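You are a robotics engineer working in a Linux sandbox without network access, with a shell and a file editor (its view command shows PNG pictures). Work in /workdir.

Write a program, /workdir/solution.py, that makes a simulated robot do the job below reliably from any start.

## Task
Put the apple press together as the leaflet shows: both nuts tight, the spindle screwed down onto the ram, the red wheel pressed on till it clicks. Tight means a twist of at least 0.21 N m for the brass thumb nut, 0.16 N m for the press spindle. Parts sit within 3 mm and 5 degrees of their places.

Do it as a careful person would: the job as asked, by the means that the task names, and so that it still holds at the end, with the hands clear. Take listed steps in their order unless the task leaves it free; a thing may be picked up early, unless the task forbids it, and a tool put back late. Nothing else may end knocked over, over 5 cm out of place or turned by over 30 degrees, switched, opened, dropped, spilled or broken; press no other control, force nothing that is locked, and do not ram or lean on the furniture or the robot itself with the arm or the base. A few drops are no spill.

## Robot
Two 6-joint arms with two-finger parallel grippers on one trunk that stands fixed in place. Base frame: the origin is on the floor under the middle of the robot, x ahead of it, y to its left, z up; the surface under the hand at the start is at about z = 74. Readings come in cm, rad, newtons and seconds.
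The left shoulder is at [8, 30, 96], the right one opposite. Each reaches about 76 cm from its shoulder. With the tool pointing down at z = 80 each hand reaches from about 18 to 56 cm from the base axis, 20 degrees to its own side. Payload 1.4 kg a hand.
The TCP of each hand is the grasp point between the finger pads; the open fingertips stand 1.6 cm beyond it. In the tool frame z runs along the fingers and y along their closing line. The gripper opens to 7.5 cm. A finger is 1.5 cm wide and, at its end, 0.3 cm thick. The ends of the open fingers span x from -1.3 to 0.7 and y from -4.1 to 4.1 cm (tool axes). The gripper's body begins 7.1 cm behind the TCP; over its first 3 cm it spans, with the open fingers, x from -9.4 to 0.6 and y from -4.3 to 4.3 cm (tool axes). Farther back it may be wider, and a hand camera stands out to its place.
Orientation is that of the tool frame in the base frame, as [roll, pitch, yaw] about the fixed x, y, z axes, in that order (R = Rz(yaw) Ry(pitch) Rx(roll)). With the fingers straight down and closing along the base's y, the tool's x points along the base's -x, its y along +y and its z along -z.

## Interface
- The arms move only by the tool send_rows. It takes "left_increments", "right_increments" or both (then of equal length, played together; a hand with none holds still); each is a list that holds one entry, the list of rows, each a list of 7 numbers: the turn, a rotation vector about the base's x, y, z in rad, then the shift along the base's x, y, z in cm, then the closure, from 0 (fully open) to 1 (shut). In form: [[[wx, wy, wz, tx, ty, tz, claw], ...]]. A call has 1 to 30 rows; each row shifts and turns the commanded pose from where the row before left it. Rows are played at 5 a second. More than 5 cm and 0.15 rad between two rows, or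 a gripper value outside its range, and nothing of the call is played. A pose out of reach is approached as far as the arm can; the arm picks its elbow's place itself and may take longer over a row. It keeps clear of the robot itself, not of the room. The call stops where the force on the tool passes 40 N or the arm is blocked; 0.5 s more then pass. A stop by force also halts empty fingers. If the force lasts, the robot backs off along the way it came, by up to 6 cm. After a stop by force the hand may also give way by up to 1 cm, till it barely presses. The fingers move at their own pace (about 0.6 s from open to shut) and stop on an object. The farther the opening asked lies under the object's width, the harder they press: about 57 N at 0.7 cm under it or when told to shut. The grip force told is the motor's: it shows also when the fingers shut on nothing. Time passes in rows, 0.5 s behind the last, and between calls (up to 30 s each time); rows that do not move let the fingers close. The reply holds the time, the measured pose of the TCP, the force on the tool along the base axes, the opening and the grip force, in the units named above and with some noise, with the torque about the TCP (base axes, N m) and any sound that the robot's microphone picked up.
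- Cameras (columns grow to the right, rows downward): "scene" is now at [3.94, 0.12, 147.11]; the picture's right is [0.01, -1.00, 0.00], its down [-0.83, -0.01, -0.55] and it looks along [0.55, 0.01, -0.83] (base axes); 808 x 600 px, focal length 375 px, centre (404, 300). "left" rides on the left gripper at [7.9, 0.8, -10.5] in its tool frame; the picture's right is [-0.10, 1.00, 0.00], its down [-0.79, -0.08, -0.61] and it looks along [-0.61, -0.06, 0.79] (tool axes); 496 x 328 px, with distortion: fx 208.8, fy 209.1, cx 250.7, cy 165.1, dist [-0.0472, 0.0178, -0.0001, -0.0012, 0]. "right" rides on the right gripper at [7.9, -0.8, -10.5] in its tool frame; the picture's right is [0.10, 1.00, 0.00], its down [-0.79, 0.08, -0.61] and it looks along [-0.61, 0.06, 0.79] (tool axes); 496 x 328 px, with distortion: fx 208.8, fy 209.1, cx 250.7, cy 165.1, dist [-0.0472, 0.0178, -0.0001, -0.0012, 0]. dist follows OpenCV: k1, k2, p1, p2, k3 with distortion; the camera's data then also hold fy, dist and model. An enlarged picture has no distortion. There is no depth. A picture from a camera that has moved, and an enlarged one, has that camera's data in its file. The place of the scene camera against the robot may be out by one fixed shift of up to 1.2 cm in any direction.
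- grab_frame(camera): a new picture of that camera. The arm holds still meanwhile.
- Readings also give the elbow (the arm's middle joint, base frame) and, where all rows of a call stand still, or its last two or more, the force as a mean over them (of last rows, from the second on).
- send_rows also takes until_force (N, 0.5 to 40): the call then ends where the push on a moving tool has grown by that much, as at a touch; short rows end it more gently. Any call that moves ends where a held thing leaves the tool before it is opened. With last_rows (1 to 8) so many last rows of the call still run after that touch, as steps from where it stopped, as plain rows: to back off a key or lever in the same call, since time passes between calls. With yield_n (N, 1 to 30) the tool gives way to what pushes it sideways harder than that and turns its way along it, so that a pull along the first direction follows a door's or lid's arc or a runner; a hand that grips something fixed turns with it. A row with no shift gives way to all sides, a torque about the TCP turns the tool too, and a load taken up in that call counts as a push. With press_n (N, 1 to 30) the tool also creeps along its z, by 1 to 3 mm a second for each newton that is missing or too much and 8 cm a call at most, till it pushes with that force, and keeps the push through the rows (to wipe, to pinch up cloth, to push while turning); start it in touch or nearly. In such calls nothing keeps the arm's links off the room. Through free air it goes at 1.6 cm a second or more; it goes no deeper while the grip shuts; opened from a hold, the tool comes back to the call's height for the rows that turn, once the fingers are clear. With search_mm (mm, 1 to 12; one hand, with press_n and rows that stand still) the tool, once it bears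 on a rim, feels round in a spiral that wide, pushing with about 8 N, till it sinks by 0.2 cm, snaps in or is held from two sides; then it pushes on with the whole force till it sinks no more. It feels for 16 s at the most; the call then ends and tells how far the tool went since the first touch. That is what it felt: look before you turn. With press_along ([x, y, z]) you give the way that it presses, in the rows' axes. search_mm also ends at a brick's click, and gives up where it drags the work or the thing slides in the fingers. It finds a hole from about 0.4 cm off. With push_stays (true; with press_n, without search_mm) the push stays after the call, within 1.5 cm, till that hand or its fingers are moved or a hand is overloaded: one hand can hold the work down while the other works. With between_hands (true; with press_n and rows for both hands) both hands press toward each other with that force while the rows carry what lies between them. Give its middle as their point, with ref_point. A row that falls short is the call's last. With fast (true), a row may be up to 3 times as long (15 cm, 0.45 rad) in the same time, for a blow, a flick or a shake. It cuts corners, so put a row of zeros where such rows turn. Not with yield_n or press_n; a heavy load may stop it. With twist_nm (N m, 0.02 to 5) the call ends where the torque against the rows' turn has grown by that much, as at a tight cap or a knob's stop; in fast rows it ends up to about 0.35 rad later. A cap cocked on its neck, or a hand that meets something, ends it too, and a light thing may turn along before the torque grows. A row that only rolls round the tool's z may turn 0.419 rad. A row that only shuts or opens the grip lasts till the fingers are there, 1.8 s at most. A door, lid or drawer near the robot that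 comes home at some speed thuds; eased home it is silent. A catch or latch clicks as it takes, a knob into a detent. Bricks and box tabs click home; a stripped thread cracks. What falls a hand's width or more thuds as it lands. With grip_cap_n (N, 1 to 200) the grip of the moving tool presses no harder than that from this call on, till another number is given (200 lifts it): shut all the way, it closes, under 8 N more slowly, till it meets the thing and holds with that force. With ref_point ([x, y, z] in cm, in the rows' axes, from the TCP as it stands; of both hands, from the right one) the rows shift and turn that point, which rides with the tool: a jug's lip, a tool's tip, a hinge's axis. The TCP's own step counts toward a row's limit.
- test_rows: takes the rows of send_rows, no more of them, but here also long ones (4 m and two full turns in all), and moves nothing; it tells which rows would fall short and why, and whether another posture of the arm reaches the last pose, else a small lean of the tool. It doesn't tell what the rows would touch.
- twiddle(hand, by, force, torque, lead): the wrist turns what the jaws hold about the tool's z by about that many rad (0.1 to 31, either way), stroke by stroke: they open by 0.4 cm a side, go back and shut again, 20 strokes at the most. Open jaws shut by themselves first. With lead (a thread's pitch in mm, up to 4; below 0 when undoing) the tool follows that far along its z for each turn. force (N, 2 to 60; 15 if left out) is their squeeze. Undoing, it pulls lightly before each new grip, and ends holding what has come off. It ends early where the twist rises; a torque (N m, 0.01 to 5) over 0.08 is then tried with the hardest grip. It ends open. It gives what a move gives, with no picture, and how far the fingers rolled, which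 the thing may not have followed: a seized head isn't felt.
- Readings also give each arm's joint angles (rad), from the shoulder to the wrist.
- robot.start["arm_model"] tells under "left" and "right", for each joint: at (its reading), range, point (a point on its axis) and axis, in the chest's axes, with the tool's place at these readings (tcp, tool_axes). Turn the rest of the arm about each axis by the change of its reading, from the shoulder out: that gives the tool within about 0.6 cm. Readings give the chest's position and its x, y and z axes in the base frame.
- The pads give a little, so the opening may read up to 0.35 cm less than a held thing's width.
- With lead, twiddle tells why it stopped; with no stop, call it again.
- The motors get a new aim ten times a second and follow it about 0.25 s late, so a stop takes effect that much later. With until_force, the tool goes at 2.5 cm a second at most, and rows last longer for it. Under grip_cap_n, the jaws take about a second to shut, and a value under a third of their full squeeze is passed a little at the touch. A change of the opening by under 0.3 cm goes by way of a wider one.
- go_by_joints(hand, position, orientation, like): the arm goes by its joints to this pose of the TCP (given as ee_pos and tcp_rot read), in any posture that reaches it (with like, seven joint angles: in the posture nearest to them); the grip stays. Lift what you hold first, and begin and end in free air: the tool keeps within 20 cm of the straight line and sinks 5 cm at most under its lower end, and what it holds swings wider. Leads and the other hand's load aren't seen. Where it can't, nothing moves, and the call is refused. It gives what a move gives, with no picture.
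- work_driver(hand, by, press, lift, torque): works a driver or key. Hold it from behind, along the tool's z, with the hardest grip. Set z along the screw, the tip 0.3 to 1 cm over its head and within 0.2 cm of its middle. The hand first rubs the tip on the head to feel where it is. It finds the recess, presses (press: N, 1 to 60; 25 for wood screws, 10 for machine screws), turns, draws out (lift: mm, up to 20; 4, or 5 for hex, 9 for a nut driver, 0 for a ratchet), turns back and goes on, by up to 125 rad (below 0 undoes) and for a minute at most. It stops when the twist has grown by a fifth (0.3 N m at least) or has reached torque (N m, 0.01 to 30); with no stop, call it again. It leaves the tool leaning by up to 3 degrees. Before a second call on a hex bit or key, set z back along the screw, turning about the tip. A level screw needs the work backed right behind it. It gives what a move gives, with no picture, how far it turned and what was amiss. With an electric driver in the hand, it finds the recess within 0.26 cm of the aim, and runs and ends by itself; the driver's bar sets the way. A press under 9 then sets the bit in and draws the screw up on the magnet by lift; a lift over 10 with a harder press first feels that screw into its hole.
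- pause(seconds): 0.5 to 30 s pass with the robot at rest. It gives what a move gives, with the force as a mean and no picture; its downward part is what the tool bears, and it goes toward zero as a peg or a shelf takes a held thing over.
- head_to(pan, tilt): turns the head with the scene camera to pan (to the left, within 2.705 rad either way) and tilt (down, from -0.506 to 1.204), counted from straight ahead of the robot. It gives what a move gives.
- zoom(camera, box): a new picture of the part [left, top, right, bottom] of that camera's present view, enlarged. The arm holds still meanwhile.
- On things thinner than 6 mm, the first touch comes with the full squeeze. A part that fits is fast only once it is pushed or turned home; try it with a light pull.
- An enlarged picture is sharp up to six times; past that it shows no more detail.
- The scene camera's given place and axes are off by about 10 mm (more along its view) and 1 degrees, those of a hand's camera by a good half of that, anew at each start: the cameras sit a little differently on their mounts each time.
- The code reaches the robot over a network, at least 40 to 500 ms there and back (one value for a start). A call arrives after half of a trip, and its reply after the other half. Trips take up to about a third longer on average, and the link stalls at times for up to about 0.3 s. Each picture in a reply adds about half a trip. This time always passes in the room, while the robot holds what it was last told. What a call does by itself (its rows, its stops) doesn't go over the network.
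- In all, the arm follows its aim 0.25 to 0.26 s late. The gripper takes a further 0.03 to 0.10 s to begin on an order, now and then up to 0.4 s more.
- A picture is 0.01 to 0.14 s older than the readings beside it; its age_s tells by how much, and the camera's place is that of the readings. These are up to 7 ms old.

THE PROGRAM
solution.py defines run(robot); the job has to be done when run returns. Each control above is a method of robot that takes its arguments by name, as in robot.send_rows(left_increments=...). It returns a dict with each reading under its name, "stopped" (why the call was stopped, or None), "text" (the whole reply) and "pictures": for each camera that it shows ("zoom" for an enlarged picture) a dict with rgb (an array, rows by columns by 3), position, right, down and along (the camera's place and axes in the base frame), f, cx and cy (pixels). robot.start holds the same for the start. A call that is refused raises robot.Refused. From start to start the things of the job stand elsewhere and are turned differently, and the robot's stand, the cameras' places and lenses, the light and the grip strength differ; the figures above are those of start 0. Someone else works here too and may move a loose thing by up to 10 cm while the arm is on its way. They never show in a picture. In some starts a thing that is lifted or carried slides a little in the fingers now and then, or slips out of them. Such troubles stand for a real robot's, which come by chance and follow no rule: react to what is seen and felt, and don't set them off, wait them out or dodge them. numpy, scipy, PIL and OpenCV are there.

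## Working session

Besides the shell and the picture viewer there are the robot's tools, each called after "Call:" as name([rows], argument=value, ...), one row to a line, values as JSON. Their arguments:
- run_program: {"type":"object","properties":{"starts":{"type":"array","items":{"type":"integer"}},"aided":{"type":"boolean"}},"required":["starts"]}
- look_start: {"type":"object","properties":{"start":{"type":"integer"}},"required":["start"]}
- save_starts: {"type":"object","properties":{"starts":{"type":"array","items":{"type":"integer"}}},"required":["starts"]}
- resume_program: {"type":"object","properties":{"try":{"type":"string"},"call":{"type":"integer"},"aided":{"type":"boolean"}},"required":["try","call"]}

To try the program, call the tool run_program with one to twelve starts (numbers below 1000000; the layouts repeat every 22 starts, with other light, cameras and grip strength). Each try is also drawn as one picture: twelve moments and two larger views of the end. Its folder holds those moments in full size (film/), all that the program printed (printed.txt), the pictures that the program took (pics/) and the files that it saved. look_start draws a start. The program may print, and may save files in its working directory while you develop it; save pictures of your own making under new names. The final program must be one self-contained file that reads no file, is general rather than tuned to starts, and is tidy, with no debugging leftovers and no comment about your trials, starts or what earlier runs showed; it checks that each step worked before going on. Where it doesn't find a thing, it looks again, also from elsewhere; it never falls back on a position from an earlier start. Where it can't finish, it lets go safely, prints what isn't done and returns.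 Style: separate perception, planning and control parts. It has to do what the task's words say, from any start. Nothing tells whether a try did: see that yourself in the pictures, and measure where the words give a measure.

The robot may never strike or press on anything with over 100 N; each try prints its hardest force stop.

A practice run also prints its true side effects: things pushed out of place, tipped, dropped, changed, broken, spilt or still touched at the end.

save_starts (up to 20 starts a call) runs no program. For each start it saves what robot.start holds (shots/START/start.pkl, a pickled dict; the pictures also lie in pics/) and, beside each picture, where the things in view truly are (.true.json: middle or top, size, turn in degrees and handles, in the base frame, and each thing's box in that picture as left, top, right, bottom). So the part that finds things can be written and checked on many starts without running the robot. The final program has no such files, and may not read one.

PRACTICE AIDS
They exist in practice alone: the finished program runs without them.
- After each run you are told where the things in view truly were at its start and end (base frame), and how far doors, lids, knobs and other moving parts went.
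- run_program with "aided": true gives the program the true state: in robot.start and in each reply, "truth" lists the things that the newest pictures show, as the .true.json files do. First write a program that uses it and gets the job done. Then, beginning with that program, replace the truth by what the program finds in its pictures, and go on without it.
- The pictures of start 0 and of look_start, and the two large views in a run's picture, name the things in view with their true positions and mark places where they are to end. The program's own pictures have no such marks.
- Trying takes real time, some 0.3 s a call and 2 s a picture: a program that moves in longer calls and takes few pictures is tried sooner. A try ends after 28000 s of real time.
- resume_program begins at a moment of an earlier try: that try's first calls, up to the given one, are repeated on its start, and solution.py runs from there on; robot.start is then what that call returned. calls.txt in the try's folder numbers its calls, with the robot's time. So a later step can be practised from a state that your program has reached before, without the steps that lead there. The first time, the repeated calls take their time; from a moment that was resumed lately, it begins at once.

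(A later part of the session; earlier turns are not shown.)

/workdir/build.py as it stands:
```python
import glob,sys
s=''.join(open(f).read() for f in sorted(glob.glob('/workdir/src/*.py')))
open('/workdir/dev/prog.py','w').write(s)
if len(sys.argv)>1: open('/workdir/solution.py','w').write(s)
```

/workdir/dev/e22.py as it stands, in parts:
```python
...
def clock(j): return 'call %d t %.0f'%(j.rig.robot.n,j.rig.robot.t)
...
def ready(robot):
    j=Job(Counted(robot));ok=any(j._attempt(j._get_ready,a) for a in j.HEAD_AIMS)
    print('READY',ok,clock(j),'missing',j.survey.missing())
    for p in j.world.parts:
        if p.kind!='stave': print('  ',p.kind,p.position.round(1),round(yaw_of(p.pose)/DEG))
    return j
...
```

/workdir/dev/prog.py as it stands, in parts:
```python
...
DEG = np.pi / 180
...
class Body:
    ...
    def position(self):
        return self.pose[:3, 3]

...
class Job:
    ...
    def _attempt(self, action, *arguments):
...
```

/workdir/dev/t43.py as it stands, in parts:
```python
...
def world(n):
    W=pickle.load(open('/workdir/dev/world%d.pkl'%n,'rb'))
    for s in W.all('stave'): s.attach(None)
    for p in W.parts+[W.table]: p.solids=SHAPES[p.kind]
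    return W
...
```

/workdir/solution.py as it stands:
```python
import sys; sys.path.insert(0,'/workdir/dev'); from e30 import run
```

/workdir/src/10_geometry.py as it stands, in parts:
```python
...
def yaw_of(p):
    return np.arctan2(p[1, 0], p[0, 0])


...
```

```bash
cd /workdir; cat src/70_arm.py src/75_sight.py
```

```text
# =============================================================================
# Control of the arms
# =============================================================================

FULL_WIDTH = 7.5
PINCH = np.array([0.1, 0, 0.95])


def line_between(a, b, shift=1.0, turn=0.08, about=(0, 0, 0)):
    """Poses from a (left out) to b, with a point of the tool on a straight line."""
    pivot = pose(about)
    step = step_between(a @ pivot, b @ pivot)
    count = int(np.ceil(max(np.linalg.norm(step[:3]) / turn, np.linalg.norm(step[3:]) / shift, 1e-6)))
    return np.array([stepped(a @ pivot, step * (k + 1) / count) @ inv(pivot) for k in range(count)])


class Arm:
    """One arm: its readings, the estimate of where its hand truly is, and its moves."""

    ROW_TURN, ROW_SHIFT = 0.145, 4.8
    STIFFNESS = np.array([8000, 8000, 8000, 1000, 1000, 1000])
    FRICTION = DEG * np.array([0.3, 0.85, 0.5, 0.4, 0.38, 0.38])
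    SHAKE = (1.1, -1, 0.9, -0.8, 0.7, -0.6, 0.5, -0.4, 0.3, 0, 0)

    def __init__(self, rig, name, start):
        self.rig, self.name, self.side = rig, name, 1 if name == "left" else -1
        self.chain = Chain(start["arm_model"][name], np.array(start["chest position"]))
        self.calibration = Calibration(self.chain)
        self.hand = Body(name + " hand", palm_solids(self.side))
        self.fingers = [Body("finger", finger_solids(sign), parent=self.hand) for sign in (-1, 1)]
        self.carriages = [Body("carriage", carriage_solids(sign, sign == self.side), parent=finger)
                          for sign, finger in zip((-1, 1), self.fingers)]
        self.command = self.read_pose(start)
        self.mount = inv(self.command) @ camera_pose(start["pictures"][name])
        self.camera = Camera(name, start["pictures"][name], self.mount, self.hand)
        self.bias, self.bias_count = np.zeros(6), np.zeros(6)
        self.claw, self.held, self.grasp, self.hold_width, self.hold_seen = 0.0, None, None, 0.0, None
        self.read, self.slack = self.chain.inverse(self.command)[0], np.zeros(6)
        self.take(start)

    # -- state ----------------------------------------------------------------

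    def read_pose(self, reply):
        return pose(reply[self.name + "_ee_pos"], Rotation.from_euler("xyz", reply[self.name + "_tcp_rot"]).as_matrix())

    def take(self, reply):
        self.width, self.joints = float(reply[self.name + "_width"]), list(reply[self.name + "_joint angles"])
        self.force, self.torque = np.array(reply[self.name + "_ft_force"]), np.array(reply[self.name + "_wrist_torque"])
        for sign, finger in zip((-1, 1), self.fingers):
            finger.local = pose(Y * sign * self.width / 2)
        self.take_pose(self.read_pose(reply))

    def take_pose(self, reading):
        read = self.chain.inverse(reading)[0]
        moved = np.linalg.norm(step_between(self.chain.forward(self.read), reading) * (10, 10, 10, 1, 1, 1))
        if moved > 0.05:
            self.calibration.fade(min(0.12 + moved / 12, 1))
            self.slack = np.clip(self.slack + (read - self.read) / (0.17 * DEG), -1, 1)
        self.reading, self.read = reading, read
        self.slack = np.where(np.abs(self.lead) > 0.25 * DEG, np.sign(self.lead), self.slack)
        self.estimate()

    def estimate(self):
        self.hand.local = self.calibration.tool(self.read, self.slack)
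        self.hand.cov = self.calibration.doubt(self.read, self.slack)

    @property
    def pose(self):
        return self.hand.pose

    @property
    def q(self):
        return self.calibration.angles(self.read, self.slack)

    @property
    def aim(self):
        return self.chain.inverse(self.command)[0]

    @property
    def lead(self):
        """How far each joint's aim is ahead of the middle of the band in which friction holds it."""
        return self.aim - self.read - self.resting(self.read)

    def bodies(self):
        shoulder, elbow, wrist, flange = self.calibration.links(self.q)[0]
        links = Body("links", [rod(shoulder, elbow, 6), rod(elbow, wrist, 5.5), rod(wrist, flange, 5)])
        return [self.hand, links] + self.fingers + self.carriages

    def near_sight_line(self, eye, points):
        """Whether the arm may hide some points from an eye."""
        corners = [*self.calibration.links(self.q)[0], self.pose[:3, 3]]
        along = np.vstack([np.linspace(a, b, 5) for a, b in zip(corners, corners[1:])] + [self.camera.position])
        return np.linalg.norm(np.cross(along[:, None] - eye, unit(points - eye)), axis=-1).min() < 10

    def angles_for(self, poses):
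        """Joint angles for poses near the present one, with all that is known of the errors here."""
        return self.calibration.inverse(poses)[0] - self.calibration.inverse(self.pose)[0] + self.q

    def slopes(self, q, point):
        """Turn of the tool and shift of one of its points for a unit turn of each joint."""
        q = q + self.calibration.state[Calibration.OFFSET]
        slopes = self.chain.jacobian(q)
        slopes[3:] += np.cross(slopes[:3].T, self.chain.forward(q)[:3, :3] @ point).T
        return slopes

    def yielding(self, q, force, point, torque=(0, 0, 0)):
        """How far the joints give way when a point of the tool exerts a force (N) and a torque (N cm)."""
        return self.slopes(q, point).T @ np.concatenate([torque, force]) / self.STIFFNESS

    def resting(self, q):
        """The offset of the aim at which the joints bear the arm and its load with no help from friction."""
        if self.held is None:
            return self.bias
        middle = apply(inv(self.pose), self.held.bounds()[0])
        return self.bias + self.yielding(q, Z * WEIGHTS[self.held.kind], middle)

    # -- moves ----------------------------------------------------------------

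    def rows_to(self, aims):
        """Rows that lead the command through the aims (joint angles), rounded as the robot rounds them."""
        rows, command = [], self.command
        for aim in aims:
            start = self.chain.inverse(command)[0]
            for count in itertools.count(1):
                poses = [command, *self.chain.forward(np.linspace(start, aim, count + 1)[1:])]
                steps = np.array([step_between(a, b) for a, b in zip(poses, poses[1:])])
                if np.linalg.norm(steps[:, :3], axis=1).max() < self.ROW_TURN \
                        and np.linalg.norm(steps[:, 3:], axis=1).max() < self.ROW_SHIFT:
                    break
            for target in poses[1:]:
                step = step_between(command, target)
                rows.append([*step[:3].round(4), *step[3:].round(2), self.claw])
                command = stepped(command, np.array(rows[-1][:6]))
        return rows

    def aims_along(self, path):
        """Aims that run ahead of a path by as much as friction and load hold the joints back."""
        lead = np.clip(self.lead, -self.FRICTION, self.FRICTION)
        aims = []
        for before, after in zip([self.q, *path], path):
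            lead = np.clip(lead + (after - before) * self.FRICTION / (0.08 * DEG), -self.FRICTION, self.FRICTION)
            aims.append(after + lead + self.resting(after))
        return aims

    def play(self, aims, **options):
        """Lead the command through some aims; gives the reason if that was stopped."""
        return self.rig.play({self: self.rows_to(aims)}, **options)

    def follow(self, path, **options):
        return self.play(self.aims_along(path), **options)

    def travel(self, path, width=None):
        """Follow a path through free air, and learn from where the joints come to rest."""
        last_leg = path[-1] - (path[-3] if len(path) > 2 else self.q)
        rows = self.rows_to(self.aims_along(path))
        if width is not None:
            self.claw = 1 - width / FULL_WIDTH
            rows.append([0] * 6 + [self.claw])
        stopped = self.rig.play({self: rows})
        if not stopped and (self.held is None or WEIGHTS[self.held.kind] < 0.5):
            telling = np.abs(last_leg) > 0.6 * DEG
            self.bias_count += telling
            surprise = np.clip(self.lead - np.sign(last_leg) * self.FRICTION, -0.8 * DEG, 0.8 * DEG)
            self.bias = self.bias + telling * surprise / np.minimum(self.bias_count + 1, 8)
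        return stopped

    def slide_to(self, target, shift=1.0):
        return self.follow(self.angles_for(line_between(self.pose, target, shift, about=PINCH)))

    def slide(self, offset, shift=1.0):
        return self.slide_to(shifted(self.pose, offset), shift)

    def rise(self, height):
        """Go straight up or, near the end of the arm's reach, by the shoulder alone."""
        if self.calibration.inverse(shifted(self.pose, height * Z))[1] > 0.1:
            return self.slide(height * Z, 0.7)
        change = np.eye(6)[1] * height / self.slopes(self.q, PINCH)[5, 1]
        return self.follow(self.q + np.outer(np.linspace(0, 1, int(height / 0.7) + 2)[1:], change))

    def relax(self):
        """Take all push out of the joints."""
        return self.play([self.read + self.resting(self.read)])

    def error(self, target, point):
        """The turn, and the shift of a point of the tool, that are still wanting to a target."""
        return step_between(self.pose @ pose(point), target @ pose(point))

    def anchor(self):
        """Set the command anew, to where the arm stands, after a stop has left it unknown."""
        command = self.chain.forward(self.read + self.resting(self.read))
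        try:
            reply = self.rig.robot.go_by_joints(hand=self.name, position=command[:3, 3].tolist(), like=self.joints,
                                                orientation=Rotation.from_matrix(command[:3, :3]).as_euler("xyz").tolist())
        except self.rig.robot.Refused:
            return
        self.command = self.read_pose(reply) if reply["stopped"] else command
        self.rig.take(reply)

    def shake_to(self, aim):
        """Shake the wrist less and less about an aim, so that friction leaves it near there."""
        return self.play([aim + DEG * np.array([0, 0, 0, 1, 1, 1]) * size for size in self.SHAKE])

    def settle_to(self, aim):
        """Rise a little and come down on an aim anew, shaking the other joints; small moves would stick and jump."""
        lead, lift = self.FRICTION * (0, 1, 1, 0, 0, 0), DEG * np.array([0, 0.65, 0.5, 0, 0, 0])
        shake = DEG * np.array([0.5, 0, 0, 1, 1, 1])
        return self.play([aim + shake * size + lead * (1 if k > 2 else -1) - lift * ramp(k, 8, 2) for k, size in enumerate(self.SHAKE)])

    def set_width(self, width, at_most=FULL_WIDTH, **options):
        """Move the fingers; where they are late, give them a little more time."""
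        self.claw = float(np.clip(1 - width / FULL_WIDTH, 0, 1))
        for rows in (1, 4):
            self.rig.play({self: [[0] * 6 + [self.claw]] * rows}, **options)
            if width - 0.3 < self.width < at_most + 0.2:
                return

    def shut(self, width, **options):
        """Shut the fingers on something of about a width."""
        self.set_width(0, width, **options)


class Rig:
    """The robot with its two arms."""

    def __init__(self, robot):
        self.robot = robot
        self.arms = self.left, self.right = [Arm(self, name, robot.start) for name in ("left", "right")]
        self.snapped = False

    def other(self, arm):
        return self.right if arm is self.left else self.left

    def take(self, reply):
        self.snapped |= any(line.startswith("heard") and ("snap" in line or "click" in line) for line in reply["text"].splitlines())
        for arm in self.arms:
            arm.take(reply)

    def play(self, rows, **options):
        """Play rows for one arm or both; gives the reason if they were stopped."""
        length = max(len(own) for own in rows.values())
        for first in range(0, length, 30):
            batch = {arm: np.array((own + [[0] * 6 + [arm.claw]] * length)[first:min(first + 30, length)], float)
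                     for arm, own in rows.items()}
            reply = self.robot.send_rows(**{arm.name + "_increments": [own.tolist()] for arm, own in batch.items()}, **options)
            for arm, own in batch.items():
                arm.command = arm.read_pose(reply) if reply["stopped"] else functools.reduce(stepped, own[:, :6], arm.command)
            self.take(reply)
            if reply["stopped"]:
                return reply["stopped"]
        return None


# =============================================================================
# Perception: looking with the cameras
# =============================================================================

class Sight:
    """Takes pictures and fits the world model to them."""

    def __init__(self, rig, world):
        self.rig, self.world = rig, world
        self.head = None

    def bodies(self):
        return [self.world.table] + self.world.parts + [body for arm in self.rig.arms for body in arm.bodies()]

    def unhidden(self, eye, points, *except_for):
        """Which of some points no standing body hides from an eye."""
        return cast(self.world.obstacles(*except_for), eye, unit(points - eye))[0] > np.linalg.norm(points - eye, axis=1)

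    def _zoom(self, name, frame):
        return self.rig.robot.zoom(camera=name, box=[float(value) for value in frame])["pictures"]["zoom"]

    def aim_head(self, pan, tilt):
        """Turn the head; gives a first panorama from there."""
        self.rig.take(self.rig.robot.head_to(pan=pan, tilt=tilt))
        self.head = Camera("scene", self.rig.robot.start["pictures"]["scene"], np.eye(4))
        return self.panorama(first=True)

    def panorama(self, first=False):
        """The whole table, put together from six enlarged pictures of the head camera."""
        tile = self.head.size / 3
        tiles = [[self._zoom("scene", [*corner, *(corner + tile)]) for corner in tile * [(k, row) for k in range(3)]]
                 for row in (0.4, 1.4)]
        view = View(dict(tiles[0][0], rgb=np.vstack([np.hstack([t["rgb"] for t in row]) for row in tiles])), self.head)
        if first:
            self.head.local = camera_pose(tiles[0][0])
            self.head.balance(view, grid((38, 80), (-50, 50), 1.5))
        return view

    def head_view(self, points, border=1.0):
        return View(self._zoom("scene", self.head.frame_round(points, border, 6)), self.head)

    def hand_view(self, arm, points=None, border=1.0):
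        frame = [0, 0, *arm.camera.size] if points is None else arm.camera.frame_round(points, border, 4)
        picture = self._zoom(arm.name, frame)
        reading = camera_pose(picture) @ inv(arm.mount)
        if np.linalg.norm(reading[:3, 3] - arm.reading[:3, 3]) > 0.07:
            arm.take_pose(reading)
        return View(picture, arm.camera)

    def lies_otherwise(self, part, view):
        """Try each way in which a small round part can rest; if another fits clearly better, the part is set so."""
        bodies, middle = [body for body in self.bodies() if body is not part], part.bounds()[0]
        trials = [Part(part.kind, part.pose)] + [Part(part.kind, upright(*middle[:2], TABLE_TOP, yaw * DEG) @ rest)
                                                 for rest in rests_of(part.kind) for yaw in range(0, 360, 360 if is_level(rest) else 30)]
        evidence = []
        for trial in trials:
            trial.cov = spread((1, 1, 12), (0.5, 0.5, 0.1))
            evidence.append(Fit([view], [trial], bodies + [trial], [trial], passes=2).evidence())
        best = trials[np.argmax(evidence)]
        print('   rests',part.kind,round(tilt_of(part.pose)/DEG),round(tilt_of(best.pose)/DEG),'%.0f %.0f'%(evidence[0],max(evidence)))
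        if max(evidence) < max(evidence[0] + 8, 25) or best.pose[:3, 2] @ part.pose[:3, 2] > np.cos(15 * DEG):
            return False
        part.local, part.askew = best.pose, not is_level(best.pose)
        return True

    def fit_mount(self, arm):
        """Find where the camera truly sits on the hand, from the outlines of the fingers."""
        tips = [apply(finger.pose, [(0.7, 0, 1.5), (0.9, 0, -4)]) for finger in arm.fingers]
        view = self.hand_view(arm, np.vstack(tips), 1.5)
        fit = Fit([view], arm.fingers, self.bodies(), [arm.camera], passes=4)
        good = min(fit.support.values()) > 0.5
        if good:
            arm.camera.cov = fit.covariance(arm.camera) + spread(0.15, 0.03)
        else:
            fit.undo()
        return good

    def fix(self, arm, views, landmarks, loose=(), before=None, ends=(), needed=0.5):
        """Fit the hand's pose and the loose things to the views; keeps the result only if the pictures bear it out."""
        fit = Fit(views, [*landmarks, *loose, *ends], self.bodies(), [arm.hand, *loose])
        in_view = [body for body in landmarks if fit.expected[body] > 60 or not loose]
        fit.good = all(fit.support[body] > needed and fit.seen[body] > 12 for body in loose) and fit.bears_out(ends, needed) \
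            and (not in_view or any(fit.support[body] > needed and fit.seen[body] > 30 for body in in_view))
        if not fit.good:
            fit.undo()
            return fit
        if before:
            fit.recall(*before)
        for body in loose:
            body.cov = fit.covariance(body) + spread(0.1, 0.02)
        arm.calibration.learn(arm.read, arm.slack, arm.pose, fit.covariance(arm.hand))
        arm.estimate()
        return fit
```

```bash
cd /workdir; cat > dev/e31.py <<'EOF'
from e22 import *
def run(robot):
    j=ready(robot)
    try:
        for k in range(7):
            j._attempt(j._step)
            if not j.stirred and not j.upset: break
        j._attempt(j._clear_hands);j._attempt(j._look_round)
        for p in j.world.parts:
            if p.kind!='stave': print('  ',p.kind,p.position.round(1),round(yaw_of(p.pose)/DEG))
    except Exception: print(traceback.format_exc())
    print('END',clock(j));pickle.dump(j,open('end.pkl','wb'))
EOF
python3 build.py; echo "import sys; sys.path.insert(0,'/workdir/dev'); from e31 import run" > solution.py; cat src/77_survey.py src/82_grasps.py src/55_world.py
```

```text
# =============================================================================
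# Perception: the survey of the table
# =============================================================================

KIT = ("beam", "ram", "wheel", "black hoop", "flanged hoop", "nut", "nut", "spindle") + ("stave",) * 12


class Survey:
    """Finds the things on the table and keeps the world model up to date."""

    def __init__(self, sight):
        self.sight, self.world = sight, sight.world

    def missing(self):
        kinds = list(KIT)
        for part in self.world.parts:
            if part.kind in kinds:
                kinds.remove(part.kind)
        return kinds

    def clues_in(self, view):
        clues = Clues(view)
        clues.explain([body for body in self.sight.bodies() if body is not self.world.table])
        return clues

    # -- the first look -------------------------------------------------------

    def first(self, view):
        """Find all that a panorama shows; this also fixes the head camera against the table."""
        self.world.parts = []
        clues = Clues(view)
        press = self._find_fixture(clues, "press", grid((30, 75), (-35, 35), 1.0), spread((0.02, 0.02, 4), (1.5, 1.5, 0.01)))
        self._find_fixture(clues, "leaflet", grid((press.position[0] + 8, 100), (-40, 40), 0.7), spread((0, 1.5, 3), (0.8, 0.8, 0.1)))
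        self._find_fixture(clues, "rack", grid((18, 75), (-60, 60), 0.8), spread((0.02, 0.02, 4), (1, 1, 0.01)))
        for kind in ("beam", "ram", "block", "wheel", "black hoop", "flanged hoop", "nut", "nut", "spindle"):
            self._add(find(kind, [clues], self.sight.bodies(), self.world.places()), [clues])
        self._refit_all(view)
        for stave in self.world.all("stave"):
            stave.attach(None)
        points = grid((14, 84), (-75, 75), 1.0)
        self.world.floor = points[clues.on_table(points)]

    def _find_fixture(self, clues, kind, places, cov):
        guesses = likely_poses([clues], kind, np.eye(4), places, 1)
        if not guesses:
            raise Setback(f"the {kind} is not to be seen")
        part, head = Part(kind, guesses[0][1], cov=cov), self.sight.head
        staves = [Part("stave", part.pose @ pose(slot)) for slot in RACK_SLOTS if kind == "rack"]
        for stave in staves:
            stave.attach(part)
        self.world.parts += [part] + staves
        targets, free = [part] + staves, [part]
        if kind == "press":
            head.cov, free = spread((1, 1, 0), (0, 0, 1.5)), [part, head]
        elif kind == "rack":
            press = self.world.one("press")
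            press.cov, targets, free = resting_spread(press, 0.5, 0.3), targets + [press], [part, head, press]
        fit = Fit([clues.view], targets, self.sight.bodies(), free, passes=4)
        if head in free:
            head.cov = fit.covariance(head)
        if fit.support[part] < 0.5 and kind != "leaflet":
            raise Setback(f"the {kind} is not clearly seen")
        clues.explain([part] + staves)
        return part

    def _refit_all(self, view):
        head, bodies = self.sight.head, self.sight.bodies()
        targets = [part for part in self.world.parts if part.kind != "leaflet"]
        free = [part for part in targets if part.parent is None]
        for last in (False, True):
            for part in free:
                part.cov = resting_spread(part, 1, 2)
            head.cov = spread((1, 1, 0), (0, 0, 1.5))
            fit = Fit([view], targets, bodies, [head] + free, passes=2, seek=False)
            weak = [part for part in free if fit.support[part] < 0.9]
            if last or not weak:
                break
            for part in weak:
                part.cov = resting_spread(part, 0.5, 4)
                Fit([view], [target for target in targets if part in target.lineage()], bodies, [part], passes=2)

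    # -- keeping up to date ---------------------------------------------------

    def _still_there(self, part, view):
        """Fit a part anew; False if the view shows that it has gone. A part that is mostly hidden is left as it was."""
        if part.kind == "stave" and not part.askew and tilt_of(part.pose) < 0.1:
            part.cov = spread(1.2, (0.05, 0.05, 0.02))
        else:
            part.cov = spread((0.3, 0.3, 1), (0.1, 0.1, 0.02)) if part.fitted else resting_spread(part, 0.3, 2)
        ends = part.ends() if part.fitted else []
        fit = Fit([view], [part, *ends], self.sight.bodies(), [part], passes=2)
        in_view = self._in_view(part, view)
        (fit.support[part]<.8 or in_view<.5 or not fit.bears_out(ends, 0.85)) and print('  there?',part.kind,part.position.round(1),['%.2f/%d'%(fit.support[b],fit.expected[b]) for b in [part,*ends]],'vis %.2f'%in_view)
        telling = fit.expected[part] > 18 and in_view > 0.3
        if not telling or fit.support[part] < 0.7 or part.kind == "stave":
            fit.undo()
        return fit.bears_out(ends, 0.7) and (not telling or fit.support[part] > (0.4 if part.fitted else 0.55))

    def undisturbed(self):
        """A glance at the loose things on the table: whether those that the arms leave in view have stayed put."""
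        eye = self.sight.head.position
        loose = [part for part in self.world.loose() if part.kind != "stave"
                 and not any(arm.near_sight_line(eye, corners_of(part)) for arm in self.sight.rig.arms)]
        view = self.sight.head_view(np.vstack([corners_of(part) for part in loose])) if loose else None
        return all(self._still_there(part, view) for part in loose)

    def refresh(self, doubtful, likely):
        """With the arms out of view: drop the doubtful parts that have gone, and look for all that is missing."""
        view = self.sight.panorama()
        for part in [part for part in doubtful if not self._still_there(part, view)]:
            self.world.parts.remove(part)
        if self.missing():
            self.search([self.clues_in(view)], likely)

    def search(self, clues, likely=()):
        """Look for the missing parts: in some likely places (kind and pose) and in the rack, then all over the table."""
        for kind in self.missing():
            wheres = self.world.vacant(kind, [where for its_kind, where in likely if its_kind == kind])
            part = self._find_at(kind, clues, wheres + (self.world.free_slots() if kind == "stave" else []))
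            part = part or self._find_anywhere(kind, clues)
            if part is not None and part.tumbles:
                self.sight.lies_otherwise(part, self.sight.head_view(corners_of(part)))
            print('  search',kind,part and (part.position.round(1),round(tilt_of(part.pose)/DEG),part.merit,part.askew))
            self._add(part, clues)

    def _find_at(self, kind, clues, wheres):
        """A part that stands in one of some places, perhaps too high or leaning."""
        found = []
        for where, rise in itertools.product(wheres, (0, 1, 2) if kind == "stave" else (0,)):
            part = Part(kind, shifted(where, rise * Z), cov=spread((2.5, 2.5, 3), (0.15, 0.15, 0.7)))
            telling = [part, *part.ends()]
            fit = Fit([clue.view for clue in clues], telling, self.sight.bodies() + [part], [part], passes=2)
            part.merit = 0.5 + np.mean([fit.support[body] for body in telling])
            part.found_near(where)
            if fit.bears_out(telling, 0.7) and fit.seen[part] > 18:
                found.append(part)
        return max(found, key=lambda part: part.merit, default=None)

    def _find_anywhere(self, kind, clues):
        """A part that stands upright or, if that fits clearly better and lies in full view, a fallen one."""
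        part = find(kind, clues, self.sight.bodies(), self.world.places())
        if part is None or part.merit < 1.4:
            fallen = find(kind, clues, self.sight.bodies(), self.world.places(), FALLEN[kind])
            if fallen and fallen.merit > max(1.3, part.merit + 0.15 if part else 0) and self._in_view(fallen, clues[0].view) > 0.7:
                return fallen
        return part

    def _in_view(self, part, view):
        """The share of a part that no other standing body hides."""
        return np.mean(self.sight.unhidden(view.camera.position, apply(part.pose, part_outline(part.kind).points), part))

    def _add(self, part, clues):
        if part is not None:
            self.world.parts.append(part)
            for clue in clues:
                clue.explain([part])

    def hidden_spots(self):
        """Points just above the table that the head camera cannot see."""
        points = self.world.floor[::3] + 0.8 * Z
        points = points[clearance(self.world.obstacles(), points[:, None], 1.0) > 0]
        return points[~self.sight.unhidden(self.sight.head.position, points)]


# =============================================================================
# Planning: grasps
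# =============================================================================


class Grasp:
    """A pose of the tool in a part's frame: the fingertips meet at a point, leaning about their closing line."""

    def __init__(self, point, azimuth, lean, width, merit=0.0):
        closing = heading(azimuth * DEG)
        approach = rot(closing * lean * DEG) @ -Z
        rotation = np.column_stack([np.cross(closing, approach), closing, approach])
        self.tool = pose(np.asarray(point) - rotation @ PINCH, rotation)
        self.lean, self.width, self.merit = lean, width, merit

    def clears_table(self, wheres):
        """Whether the gripper stays above the table with the part in one of some poses."""
        outline = gripper_outline(1, self.width)
        return np.max(np.min(carry(wheres @ self.tool, outline.points)[..., 2] - outline.radii, 1)) > TABLE_TOP - 0.2


def tool_rotation(azimuth, lean, roll=0.0):
    """The tool pointing down, leaning outward along an azimuth."""
    return rot(Z * azimuth) @ rot(Y * (np.pi - lean)) @ rot(Z * roll)


def stave_grasps():
    for depth, merit in ((0.25, -0.6), (0.6, -0.25), (1.1, -0.1), (1.8, 0), (3.2, 0)):
        for lean in range(-80, 41, 10):
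            point = (STAVE_LENGTH - depth) * Z
            yield Grasp(point, 90, lean, 2.4, merit - 0.004 * abs(lean))
            for aside in (0, -0.6 * np.sign(lean)) if abs(lean) > 15 else (0,):
                yield Grasp(point + aside * -Y, 0, lean, 1.0, merit - 0.004 * abs(lean) - 0.1 * abs(aside))
            if lean <= -40 and depth > 0.5:
                yield Grasp(point - 0.25 * X, 90, lean, 2.4, merit - 0.004 * abs(lean) - 0.3)


def hoop_grasps(wall, wall_merit):
    for lean, azimuth in itertools.product(range(-55, 31, 5), (90, 270)):
        for out, height, merit in ((7.7, 0.7, 0), (8.1, 0.8, -0.1), (8.4, 1.1, -0.4)):
            yield Grasp((out, 0, height), azimuth, lean, 0.96, merit)
    for azimuth in range(30, 151, 15):
        for lean, flip in itertools.product(range(-50, 31, 10), (0, 180)):
            yield Grasp((6.61 - wall / 2) * heading(azimuth * DEG) + 0.75 * Z, azimuth + flip, lean, wall, wall_merit)


def beam_grasps():
    for along, lean in itertools.product((-7, -4, 0, 4, 7), range(-60, 31, 5)):
        yield Grasp((along, 0, 1.2), 90, lean, 3.6, -0.07 * abs(along))
    for azimuth, lean in itertools.product(range(0, 180, 15), range(0, 66, 8)):
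        yield Grasp((0, 0, 3.25), azimuth, -lean, 2.96, -1.0)


def round_grasps(width, heights, azimuth=0):
    for (height, merit), lean in itertools.product(heights, [*range(-79, 21, 3), -51, -53, -54]):
        yield Grasp((0, 0, height), azimuth, lean, width, merit - 0.003 * abs(lean))


def turning_over_grasps(width, height):
    for lean in [*range(24, 141, 4), *range(-140, -80, 4)]:
        yield Grasp((0, 0, height), 0, lean, width, -0.6)


GRASPS = {
    "stave": list(stave_grasps()),
    "black hoop": list(hoop_grasps(0.26, -0.3)),
    "flanged hoop": list(hoop_grasps(1.41, -0.8)),
    "ram": list(round_grasps(2.96, [(7.6, 0), (8.4, -0.1), (5.5, -0.1)])),
    "beam": list(beam_grasps()),
    "nut": [*round_grasps(3.08, [(1.1, 0), (1.4, -0.3)]), *turning_over_grasps(3.08, 0.9)],
    "spindle": [*round_grasps(3.18, [(8.0, 0)]), *round_grasps(3.18, [(8.0, -0.1)], 30)],
    "wheel": list(round_grasps(3.18, [(1.6, 0), (1.95, -0.2)])),
}
TURNING_GRASPS = {"nut": [Grasp(1.3 * Z, 0, -lean, 3.08, -0.003 * lean) for lean in (35, 45, 55, 65)],
                  "spindle": [Grasp(8.1 * Z, 30, -lean, 3.2, -0.003 * lean) for lean in (40, 50, 60, 70)]}


def symmetries(kind, where, step=10 * DEG):
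    """The turns that leave a thing in some pose looking the same; a fallen stave may also be taken by its other end."""
    turns = np.array([upright(0, 0, 0, yaw) for yaw in np.arange(0, 359 * DEG, PERIODS[kind] or step)])
    fallen = kind == "stave" and tilt_of(where) > 0.8
    return np.vstack([turns, pose(STAVE_LENGTH * Z, rot(X * np.pi)) @ turns]) if fallen else turns


class Station:
    """Where a part is picked up or put down, and the ways there: offsets of the part, from the last to the first.

    The fingers need some room beyond the part's width. The part may be let go
    early, by some cm above its place, at some cost. Where it goes into or onto
    something, it enters at some depth above, within some tolerance sideways.
    """

    TURNS = {"stave": 0.6 * DEG, "beam": 0.4 * DEG, "black hoop": 1.5 * DEG, "flanged hoop": 1.5 * DEG}

    def __init__(self, kind, where, ways, room, early=((0.0, 0.0),), depth=0.0, within=0.07):
        self.kind, self.where, self.ways, self.room, self.early = kind, where, ways, room, early
        self.depth, self.within, self.turn = depth, within, self.TURNS.get(kind, 10 * DEG)
        self.thread, self.snaps = None, False


class Stroke(Station):
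    """Where a stave, held upright with its foot near the table, begins to rake a low round part along a bearing."""

    FOOT_HEIGHTS = {"nut": 0.55, "wheel": 1.35}
    BEHIND, GAP, LIFT = 2.1, 0.8, 3.0

    def __init__(self, part, bearing, length):
        self.part, self.shift, self.push = part, length * heading(bearing), (length + self.GAP) * heading(bearing)
        start = np.append(part.position[:2], TABLE_TOP + self.FOOT_HEIGHTS[part.kind]) - (self.BEHIND + self.GAP) * heading(bearing)
        way = [self.push / 2, self.push, self.push + self.LIFT * Z, self.LIFT * Z]
        super().__init__("stave", upright(*start, bearing), [way], 0.0)

    def is_clear(self, obstacles):
        """Whether the stave and the part that it pushes meet nothing."""
        shares = np.linspace(0, 1, 6)
        stave = np.array([shifted(self.where, share * self.push) for share in shares])
        part = np.array([shifted(self.part.pose, share * self.shift) for share in shares])
        return clearance(obstacles, carry(stave, part_outline("stave").points), 0).min() > 0.3 \
            and clearance(obstacles, carry(part, part_outline(self.part.kind).points), 0)[1:].min() > 0.2


class Choice:
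    """The best way to use one grasp at one station."""

    def __init__(self, rating, where, way, early):
        self.rating, self.where, self.way, self.early = rating, where, way, early


class Transfer:
    """One arm takes a part from where it is to a station."""

    def __init__(self, arm, part, grasp, source, get, station, put):
        self.arm, self.part, self.grasp = arm, part, grasp
        self.source, self.get, self.station, self.put = source, get, station, put
        self.rating = grasp.merit + get.rating + put.rating


class Sweep:
    """One arm turns a part by some angle with each stroke, beginning with the grasp at a pose."""

    ROOM = 2.0

    def __init__(self, rating, arm, grasp, where, angle):
        self.rating, self.arm, self.grasp, self.where, self.angle = rating, arm, grasp, where, angle


def resting_place(kind, where):
    """The station of a part that rests, or is to rest, on the table or in the rack."""
    if kind == "stave":
        in_rack = where[2, 3] > TABLE_TOP + 0.3 and tilt_of(where) < 0.5
        return Station(kind, where, [[5 * Z]], 1.2, depth=in_rack * (RACK_TOP - RACK_SLOTS[0][2]))
    return Station(kind, where, [[4 * Z] if kind in ("ram", "spindle") else [4 * Z, 10 * Z]], 1.6)


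# =============================================================================
# The world model
# =============================================================================

FIXTURES = ("press", "rack", "block", "leaflet")
STAVE_PLAY = 0.15


class Setback(Exception):
    """A step did not go as planned; it may be tried again after a fresh look."""


class Part(Body):
    """One thing on the table. It is fitted if it is where it is to stay, and askew if it rests in no regular way."""

    def __init__(self, kind, where, name=None, cov=None):
        super().__init__(name or kind, SHAPES.get(kind, []), where, cov=cov)
        self.kind = kind
        self.fitted, self.askew, self.merit = kind in FIXTURES, False, 0.0

    @property
    def tumbles(self):
        """Whether this is a part on the table that may have turned over without looking much different from afar."""
        return self.kind == "nut" and self.position[2] < TABLE_TOP + 2

    def ends(self):
        """A stave's top as a body of its own, since the stave's long edges say nothing of its height."""
        return [Body("top", STAVE_TOP, parent=self)] if self.kind == "stave" else []

    def found_near(self, where):
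        """Judge whether the part rests as it would in a place; a stave in a pocket or slot is taken to stand true."""
        offset = self.position - where[:3, 3]
        if self.kind == "stave" and where[2, 3] > TABLE_TOP + 0.3:
            self.askew = np.abs(offset).max() > 0.45 or tilt_of(self.pose) > 6 * DEG
            self.local = self.local if self.askew else where
        else:
            self.askew = abs(offset[2]) > 0.3 or tilt_of(self.pose) > 3 * DEG
            if not self.askew and where[2, 3] < TABLE_TOP + 1:
                self.local = upright(*self.position[:2], where[2, 3], yaw_of(self.pose))


def distances(body, points, limit):
    """Distance from each point to a body; where it is more than limit, only that is certain."""
    solids = BULK.get(body.name, body.solids)
    local = apply(inv(body.pose), points)
    low, high = np.min([s.low for s in solids], 0), np.max([s.high for s in solids], 0)
    result = np.maximum(low - local, local - high).max(1)
    near = np.flatnonzero(result < limit)
    if len(near):
        result[near] = np.min([solid.distance(local[near]) for solid in solids], 0)
    return result + (STAVE_PLAY if body.name == "stave" else 0)


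def clearance(obstacles, points, radii, enough=3.0):
    """The least gap between the obstacles and each set of spheres (points: sets x spheres x 3)."""
    flat = points.reshape(-1, 3)
    radii = np.broadcast_to(radii, points.shape[:-1]).ravel()
    gaps = np.full(len(flat), float(enough))
    floor = flat[:, 2] - radii - enough
    for body in obstacles:
        middle, reach = body.bounds()
        near = np.flatnonzero(floor < middle[2] + reach[2])
        near = near[np.all(np.abs(flat[near, :2] - middle[:2]) < reach[:2] + (radii[near] + enough)[:, None], 1)]
        if len(near):
            gaps[near] = np.minimum(gaps[near], distances(body, flat[near], radii[near] + enough) - radii[near])
    return gaps.reshape(points.shape[:-1]).min(-1)


class World:
    """Everything that is known to stand on the table."""

    def __init__(self):
        self.table = Part("table", pose(Z * TABLE_TOP))
        self.parts = []
        self.floor = np.zeros((0, 3))

    def all(self, kind):
        return [part for part in self.parts if part.kind == kind]

    def one(self, kind):
        return next(iter(self.all(kind)), None)

    def loose(self, kind=None):
        return [part for part in self.parts if not part.fitted and kind in (None, part.kind)]

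    def vacant(self, kind, wheres):
        """Those of some poses in which no part of a kind stands."""
        return [where for where in wheres if all(np.linalg.norm(part.position - where[:3, 3]) > 2.4 for part in self.all(kind))]

    def free_slots(self):
        """The poses that staves would have in the rack's empty slots."""
        return self.vacant("stave", [self.one("rack").pose @ pose(slot) for slot in RACK_SLOTS])

    def obstacles(self, *except_for):
        """The bodies that stand still, that is, are in no hand."""
        return [body for body in self.parts if body.parent is None and body not in except_for]

    def places(self):
        """Points within the arms' reach on which a part may stand: on the table, or on a foot of the press."""
        points = grid((18, 84), (-75, 75), 0.5)
        points = points[np.hypot(points[:, 0] - 6, np.abs(points[:, 1]) - 30) < 80]
        points[distances(self.one("press"), points + 0.3 * Z, 1) < 0, 2] += FOOT_TOP
        return points

    def on_floor(self, spots, radius):
        """Whether discs round some spots lie on the table."""
        rims = (spots[:, None] * (1, 1, 0) + circle(radius, 12) + TABLE_TOP * Z).reshape(-1, 3)
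        return (KDTree(self.floor).query(rims)[0] < 1).reshape(len(spots), -1).all(1)

    def resting_poses(self, kind, rest=np.eye(4)):
        """Poses in which a part could rest in some way on the open table, other parts not considered, or in the rack."""
        spots = grid((24, 68), (-60, 60), 4.0 if is_level(rest) else 6.0)
        spots = spots[self.on_floor(spots, np.linalg.norm(apply(rest, part_outline(kind).points)[:, :2], axis=1).max() + 1.5)]
        period = PERIODS[kind] if is_level(rest) else 360 * DEG
        poses = [upright(*spot, yaw) @ rest for spot in spots for yaw in np.arange(0, max(period - DEG, DEG), 30 * DEG)]
        return np.array(poses + (self.free_slots() if kind == "stave" and is_level(rest) else []))
```

Call:
run_program(starts=[4,13,6,3])

```text
start 4: the program ran to its end; ended at 242 s after 121 calls; force stops 0; side effects: none; picture: runs/050_start4/film.png
truly, at the start (base frame, cm): oak stave middle [34.3, 33.3, 79.6], turned -90.0 degrees; oak stave middle [34.3, 29.1, 79.6], turned -90.0 degrees; oak stave middle [34.3, 24.9, 79.6], turned -90.0 degrees; oak stave middle [34.3, 20.7, 79.6], turned -90.0 degrees; oak stave middle [39.5, 33.3, 79.6], turned -90.0 degrees; oak stave middle [39.5, 29.1, 79.6], turned -90.0 degrees; oak stave middle [39.5, 24.9, 79.6], turned -90.0 degrees; oak stave middle [39.5, 20.7, 79.6], turned -90.0 degrees; oak stave middle [44.7, 33.3, 79.6], turned -90.0 degrees; oak stave middle [44.7, 29.1, 79.6], turned -90.0 degrees; oak stave middle [44.7, 24.9, 79.6], turned -90.0 degrees; oak stave middle [44.7, 20.7, 79.6], turned -90.0 degrees; black hoop middle [62.1, 36.3, 74.8], turned 109.0 degrees; flanged hoop middle [37.8, -2.3, 74.8], turned 80.0 degrees;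 pressing ram middle [49.5, -49.3, 78.9], turned 176.0 degrees; cross beam middle [34.9, -34.3, 75.6], turned -94.0 degrees
truly, at the end (base frame, cm): oak stave middle [34.3, 33.3, 79.6], turned -90.0 degrees; oak stave middle [34.3, 29.1, 79.6], turned -90.0 degrees; oak stave middle [34.3, 24.9, 79.6], turned -90.0 degrees; oak stave middle [57.6, 0.0, 83.0], turned -89.0 degrees; oak stave middle [39.5, 33.3, 79.6], turned -90.0 degrees; oak stave middle [39.5, 29.1, 79.6], turned -90.0 degrees; oak stave middle [39.5, 24.9, 79.6], turned -90.0 degrees; oak stave middle [39.5, 20.7, 79.6], turned -90.0 degrees; oak stave middle [44.7, 33.3, 79.6], turned -90.0 degrees; oak stave middle [44.7, 29.1, 79.6], turned -90.0 degrees; oak stave middle [44.7, 24.9, 79.6], turned -90.0 degrees; oak stave middle [44.7, 20.7, 79.6], turned -90.0 degrees; black hoop middle [62.1, 36.3, 74.8], turned 109.0 degrees; flanged hoop middle [37.8, -2.3, 74.8], turned 80.0 degrees; pressing ram middle [49.5, -49.3, 78.9], turned 176.0 degrees; cross beam middle [34.9, -34.3, 75.6], turned -94.0 degrees

start 13: the program ran to its end; ended at 270 s after 131 calls; force stops 0; side effects: none; picture: runs/050_start13/film.png
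truly, at the start (base frame, cm): oak stave middle [34.3, 33.3, 79.6], turned -90.0 degrees; oak stave middle [34.3, 29.1, 79.6], turned -90.0 degrees; oak stave middle [34.3, 24.9, 79.6], turned -90.0 degrees; oak stave middle [34.3, 20.7, 79.6], turned -90.0 degrees; oak stave middle [39.5, 33.3, 79.6], turned -90.0 degrees; oak stave middle [39.5, 29.1, 79.6], turned -90.0 degrees; oak stave middle [39.5, 24.9, 79.6], turned -90.0 degrees; oak stave middle [39.5, 20.7, 79.6], turned -90.0 degrees; oak stave middle [44.7, 33.3, 79.6], turned -90.0 degrees; oak stave middle [44.7, 29.1, 79.6], turned -90.0 degrees; oak stave middle [44.7, 24.9, 79.6], turned -90.0 degrees; oak stave middle [44.7, 20.7, 79.6], turned -90.0 degrees; black hoop middle [58.0, 26.5, 74.8], turned -4.0 degrees; flanged hoop middle [61.8, -23.1, 74.8], turned -82.0 degrees; pressing ram middle [42.3, -18.7, 78.9], turned 3.0 degrees; cross beam middle [31.6, -27.2, 75.6], turned -89.0 degrees
truly, at the end (base frame, cm): oak stave middle [34.3, 33.3, 79.6], turned -90.0 degrees; oak stave middle [34.3, 29.1, 79.6], turned -90.0 degrees; oak stave middle [34.3, 24.9, 79.6], turned -90.0 degrees; oak stave middle [57.6, 0.0, 83.0], turned -89.0 degrees; oak stave middle [39.5, 33.3, 79.6], turned -90.0 degrees; oak stave middle [39.5, 29.1, 79.6], turned -90.0 degrees; oak stave middle [39.5, 24.9, 79.6], turned -90.0 degrees; oak stave middle [39.5, 20.7, 79.6], turned -90.0 degrees; oak stave middle [44.7, 33.3, 79.6], turned -90.0 degrees; oak stave middle [44.7, 29.1, 79.6], turned -90.0 degrees; oak stave middle [44.7, 24.9, 79.6], turned -90.0 degrees; oak stave middle [44.7, 20.7, 79.6], turned -90.0 degrees; black hoop middle [58.0, 26.5, 74.8], turned -4.0 degrees; flanged hoop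 middle [61.8, -23.1, 74.8], turned -82.0 degrees; pressing ram middle [42.3, -18.7, 78.9], turned 3.0 degrees; cross beam middle [31.6, -27.2, 75.6], turned -89.0 degrees

start 6: the program ran to its end; ended at 234 s after 105 calls; force stops 0; side effects: none; picture: runs/050_start6/film.png
truly, at the start (base frame, cm): oak stave middle [34.3, 28.3, 79.6], turned -90.0 degrees; oak stave middle [34.3, 24.1, 79.6], turned -90.0 degrees; oak stave middle [34.3, 19.9, 79.6], turned -90.0 degrees; oak stave middle [34.3, 15.7, 79.6], turned -90.0 degrees; oak stave middle [39.5, 28.3, 79.6], turned -90.0 degrees; oak stave middle [39.5, 24.1, 79.6], turned -90.0 degrees; oak stave middle [39.5, 19.9, 79.6], turned -90.0 degrees; oak stave middle [39.5, 15.7, 79.6], turned -90.0 degrees; oak stave middle [44.7, 28.3, 79.6], turned -90.0 degrees; oak stave middle [44.7, 24.1, 79.6], turned -90.0 degrees; oak stave middle [44.7, 19.9, 79.6], turned -90.0 degrees; oak stave middle [44.7, 15.7, 79.6], turned -90.0 degrees; black hoop middle [62.2, 32.6, 74.8], turned 40.0 degrees; flanged hoop middle [68.3, -36.1, 74.8], turned 161.0 degrees; pressing ram middle [49.9, -27.0, 78.9], turned -99.0 degrees; cross beam middle [33.9, -33.9, 75.6], turned -91.0 degrees
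truly, at the end (base frame, cm): oak stave middle [34.3, 28.3, 79.6], turned -90.0 degrees; oak stave middle [34.3, 24.1, 79.6], turned -90.0 degrees; oak stave middle [34.3, 19.9, 79.6], turned -90.0 degrees; oak stave middle [54.9, -0.1, 83.0], turned -30.0 degrees; oak stave middle [39.5, 28.3, 79.6], turned -90.0 degrees; oak stave middle [39.5, 24.1, 79.6], turned -90.0 degrees; oak stave middle [39.5, 19.9, 79.6], turned -90.0 degrees; oak stave middle [39.5, 15.7, 79.6], turned -90.0 degrees; oak stave middle [44.7, 28.3, 79.6], turned -90.0 degrees; oak stave middle [44.7, 24.1, 79.6], turned -90.0 degrees; oak stave middle [44.7, 19.9, 79.6], turned -90.0 degrees; oak stave middle [44.7, 15.7, 79.6], turned -90.0 degrees; black hoop middle [62.2, 32.6, 74.8], turned 40.0 degrees; flanged hoop middle [68.3, -36.1, 74.8], turned 161.0 degrees; pressing ram middle [49.9, -27.0, 78.9], turned -99.0 degrees; cross beam middle [33.9, -33.9, 75.6], turned -91.0 degrees

start 3: the program ran to its end; ended at 880 s after 408 calls; force stops 0; side effects: none; picture: runs/050_start3/film.png
truly, at the start (base frame, cm): oak stave middle [34.3, 23.3, 79.6], turned -90.0 degrees; oak stave middle [34.3, 19.1, 79.6], turned -90.0 degrees; oak stave middle [34.3, 14.9, 79.6], turned -90.0 degrees; oak stave middle [34.3, 10.7, 79.6], turned -90.0 degrees; oak stave middle [39.5, 23.3, 79.6], turned -90.0 degrees; oak stave middle [39.5, 19.1, 79.6], turned -90.0 degrees; oak stave middle [39.5, 14.9, 79.6], turned -90.0 degrees; oak stave middle [39.5, 10.7, 79.6], turned -90.0 degrees; oak stave middle [44.7, 23.3, 79.6], turned -90.0 degrees; oak stave middle [44.7, 19.1, 79.6], turned -90.0 degrees; oak stave middle [44.7, 14.9, 79.6], turned -90.0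 degrees; oak stave middle [44.7, 10.7, 79.6], turned -90.0 degrees; black hoop middle [58.3, 19.4, 74.8], turned 109.0 degrees; flanged hoop middle [51.5, -32.4, 74.8], turned 170.0 degrees; pressing ram middle [35.8, -1.2, 78.9], turned -82.0 degrees; cross beam middle [34.7, -32.7, 75.6], turned -89.0 degrees
truly, at the end (base frame, cm): oak stave middle [34.3, 23.3, 79.6], turned -90.0 degrees; oak stave middle [34.3, 19.1, 79.6], turned -90.0 degrees; oak stave middle [33.8, 14.9, 79.6], turned -90.0 degrees; oak stave middle [34.3, 10.7, 79.6], turned -90.0 degrees; oak stave middle [39.5, 23.3, 79.6], turned -90.0 degrees; oak stave middle [39.5, 19.1, 79.6], turned -90.0 degrees; oak stave middle [39.5, 14.9, 79.6], turned -90.0 degrees; oak stave middle [39.5, 10.7, 79.6], turned -90.0 degrees; oak stave middle [44.7, 23.3, 79.6], turned -90.0 degrees; oak stave middle [44.7, 19.1, 79.6], turned -90.0 degrees; oak stave middle [44.7, 14.9, 79.6], turned -90.0 degrees; oak stave middle [54.8, -5.1, 83.0], turned -30.0 degrees; black hoop middle [58.3, 19.4, 74.8], turned 109.0 degrees; flanged hoop middle [51.5, -32.4, 74.8], turned 170.0 degrees; pressing ram middle [35.4, -8.6, 78.9], turned -77.0 degrees; cross beam middle [34.7, -32.7, 75.6], turned -89.0 degrees
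```

```bash
cd /workdir; for s in 4 13 6 3; do echo "=== $s"; grep -E "^(READY|  [a-z]+ (hoop )?\[|== STEP|PLAN|!!|END|Traceback|  search|   rests|   ##)" runs/050_start$s/log.txt | cut -c1-220; done
```

```text
=== 4
READY True call 39 t 77 missing []
== STEP 1 stave call 39 t 77 real 09:43:19
PLAN stave right w 2.4 lean -70 pinch [0.  0.  8.2] early 0.0 -0.3/-0.1 from [33.6 21.1 74.6] to [ 76.4 -13.7  74.6] rake
== STEP 2 stave call 74 t 171 real 09:44:28
PLAN stave left w 2.4 lean -50 pinch [0.  0.  8.2] early 0 -0.3/-0.4 from [33.6 21.1 74.6] to [56.8  0.2 78. ] seat
END call 121 t 241
=== 13
READY True call 37 t 70 missing []
== STEP 1 stave call 37 t 70 real 09:43:15
PLAN stave right w 2.4 lean -70 pinch [0.  0.  8.2] early 0.0 -0.3/-0.3 from [34.5 20.8 74.6] to [ 79.4 -30.1  74.6] rake
== STEP 2 stave call 81 t 188 real 09:44:41
PLAN stave left w 2.4 lean -50 pinch [0.  0.  8.2] early 0 -0.3/-0.5 from [34.5 20.8 74.6] to [57.9  0.1 78. ] seat
END call 131 t 269
=== 6
  search nut None
  search spindle None
  search nut None
  search spindle (array([ 57.4, -14.6,  74.5]), 82, np.float32(1.500073), False)
   rests nut 0 90 4 6
  search nut (array([45.6, 23.6, 74. ]), 0, np.float32(0.77730304), False)
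READY True call 48 t 106 missing []
== STEP 1 stave call 48 t 106 real 09:43:41
  search spindle None
  search spindle None
  search spindle (array([66.7, -4.2, 74.5]), 82, np.float32(1.483541), False)
PLAN stave right w 2.4 lean -50 pinch [0.  0.  8.2] early 0 -0.3/-0.1 from [33.5 14.7 74.6] to [54.1 -1.1 78. ] seat
  search spindle None
END call 105 t 232
=== 3
READY True call 36 t 78 missing []
== STEP 1 stave call 36 t 78 real 09:43:22
PLAN stave right w 2.4 lean -70 pinch [0.  0.  8.2] early 0.0 -0.3/-0.0 from [34.4 10.9 74.6] to [ 78.1 -48.9  75.4] rake
!! SETBACK ('the stave does not go into its place',) ['co', '_carry_out', 'place', 'enter']
== STEP 2 stave call 334 t 746 real 09:52:00
  search ram (array([35.6, -8.5, 74. ]), 0, np.float32(1.965909), False)
  search wheel (array([ 75.3, -48.2,  74. ]), 0, np.float32(1.9548826), False)
PLAN stave right w 2.4 lean -40 pinch [0.  0.  8.2] early 0 -0.3/-0.1 from [44.8 10.9 74.6] to [54.9 -5.  78. ] seat
END call 408 t 878
```

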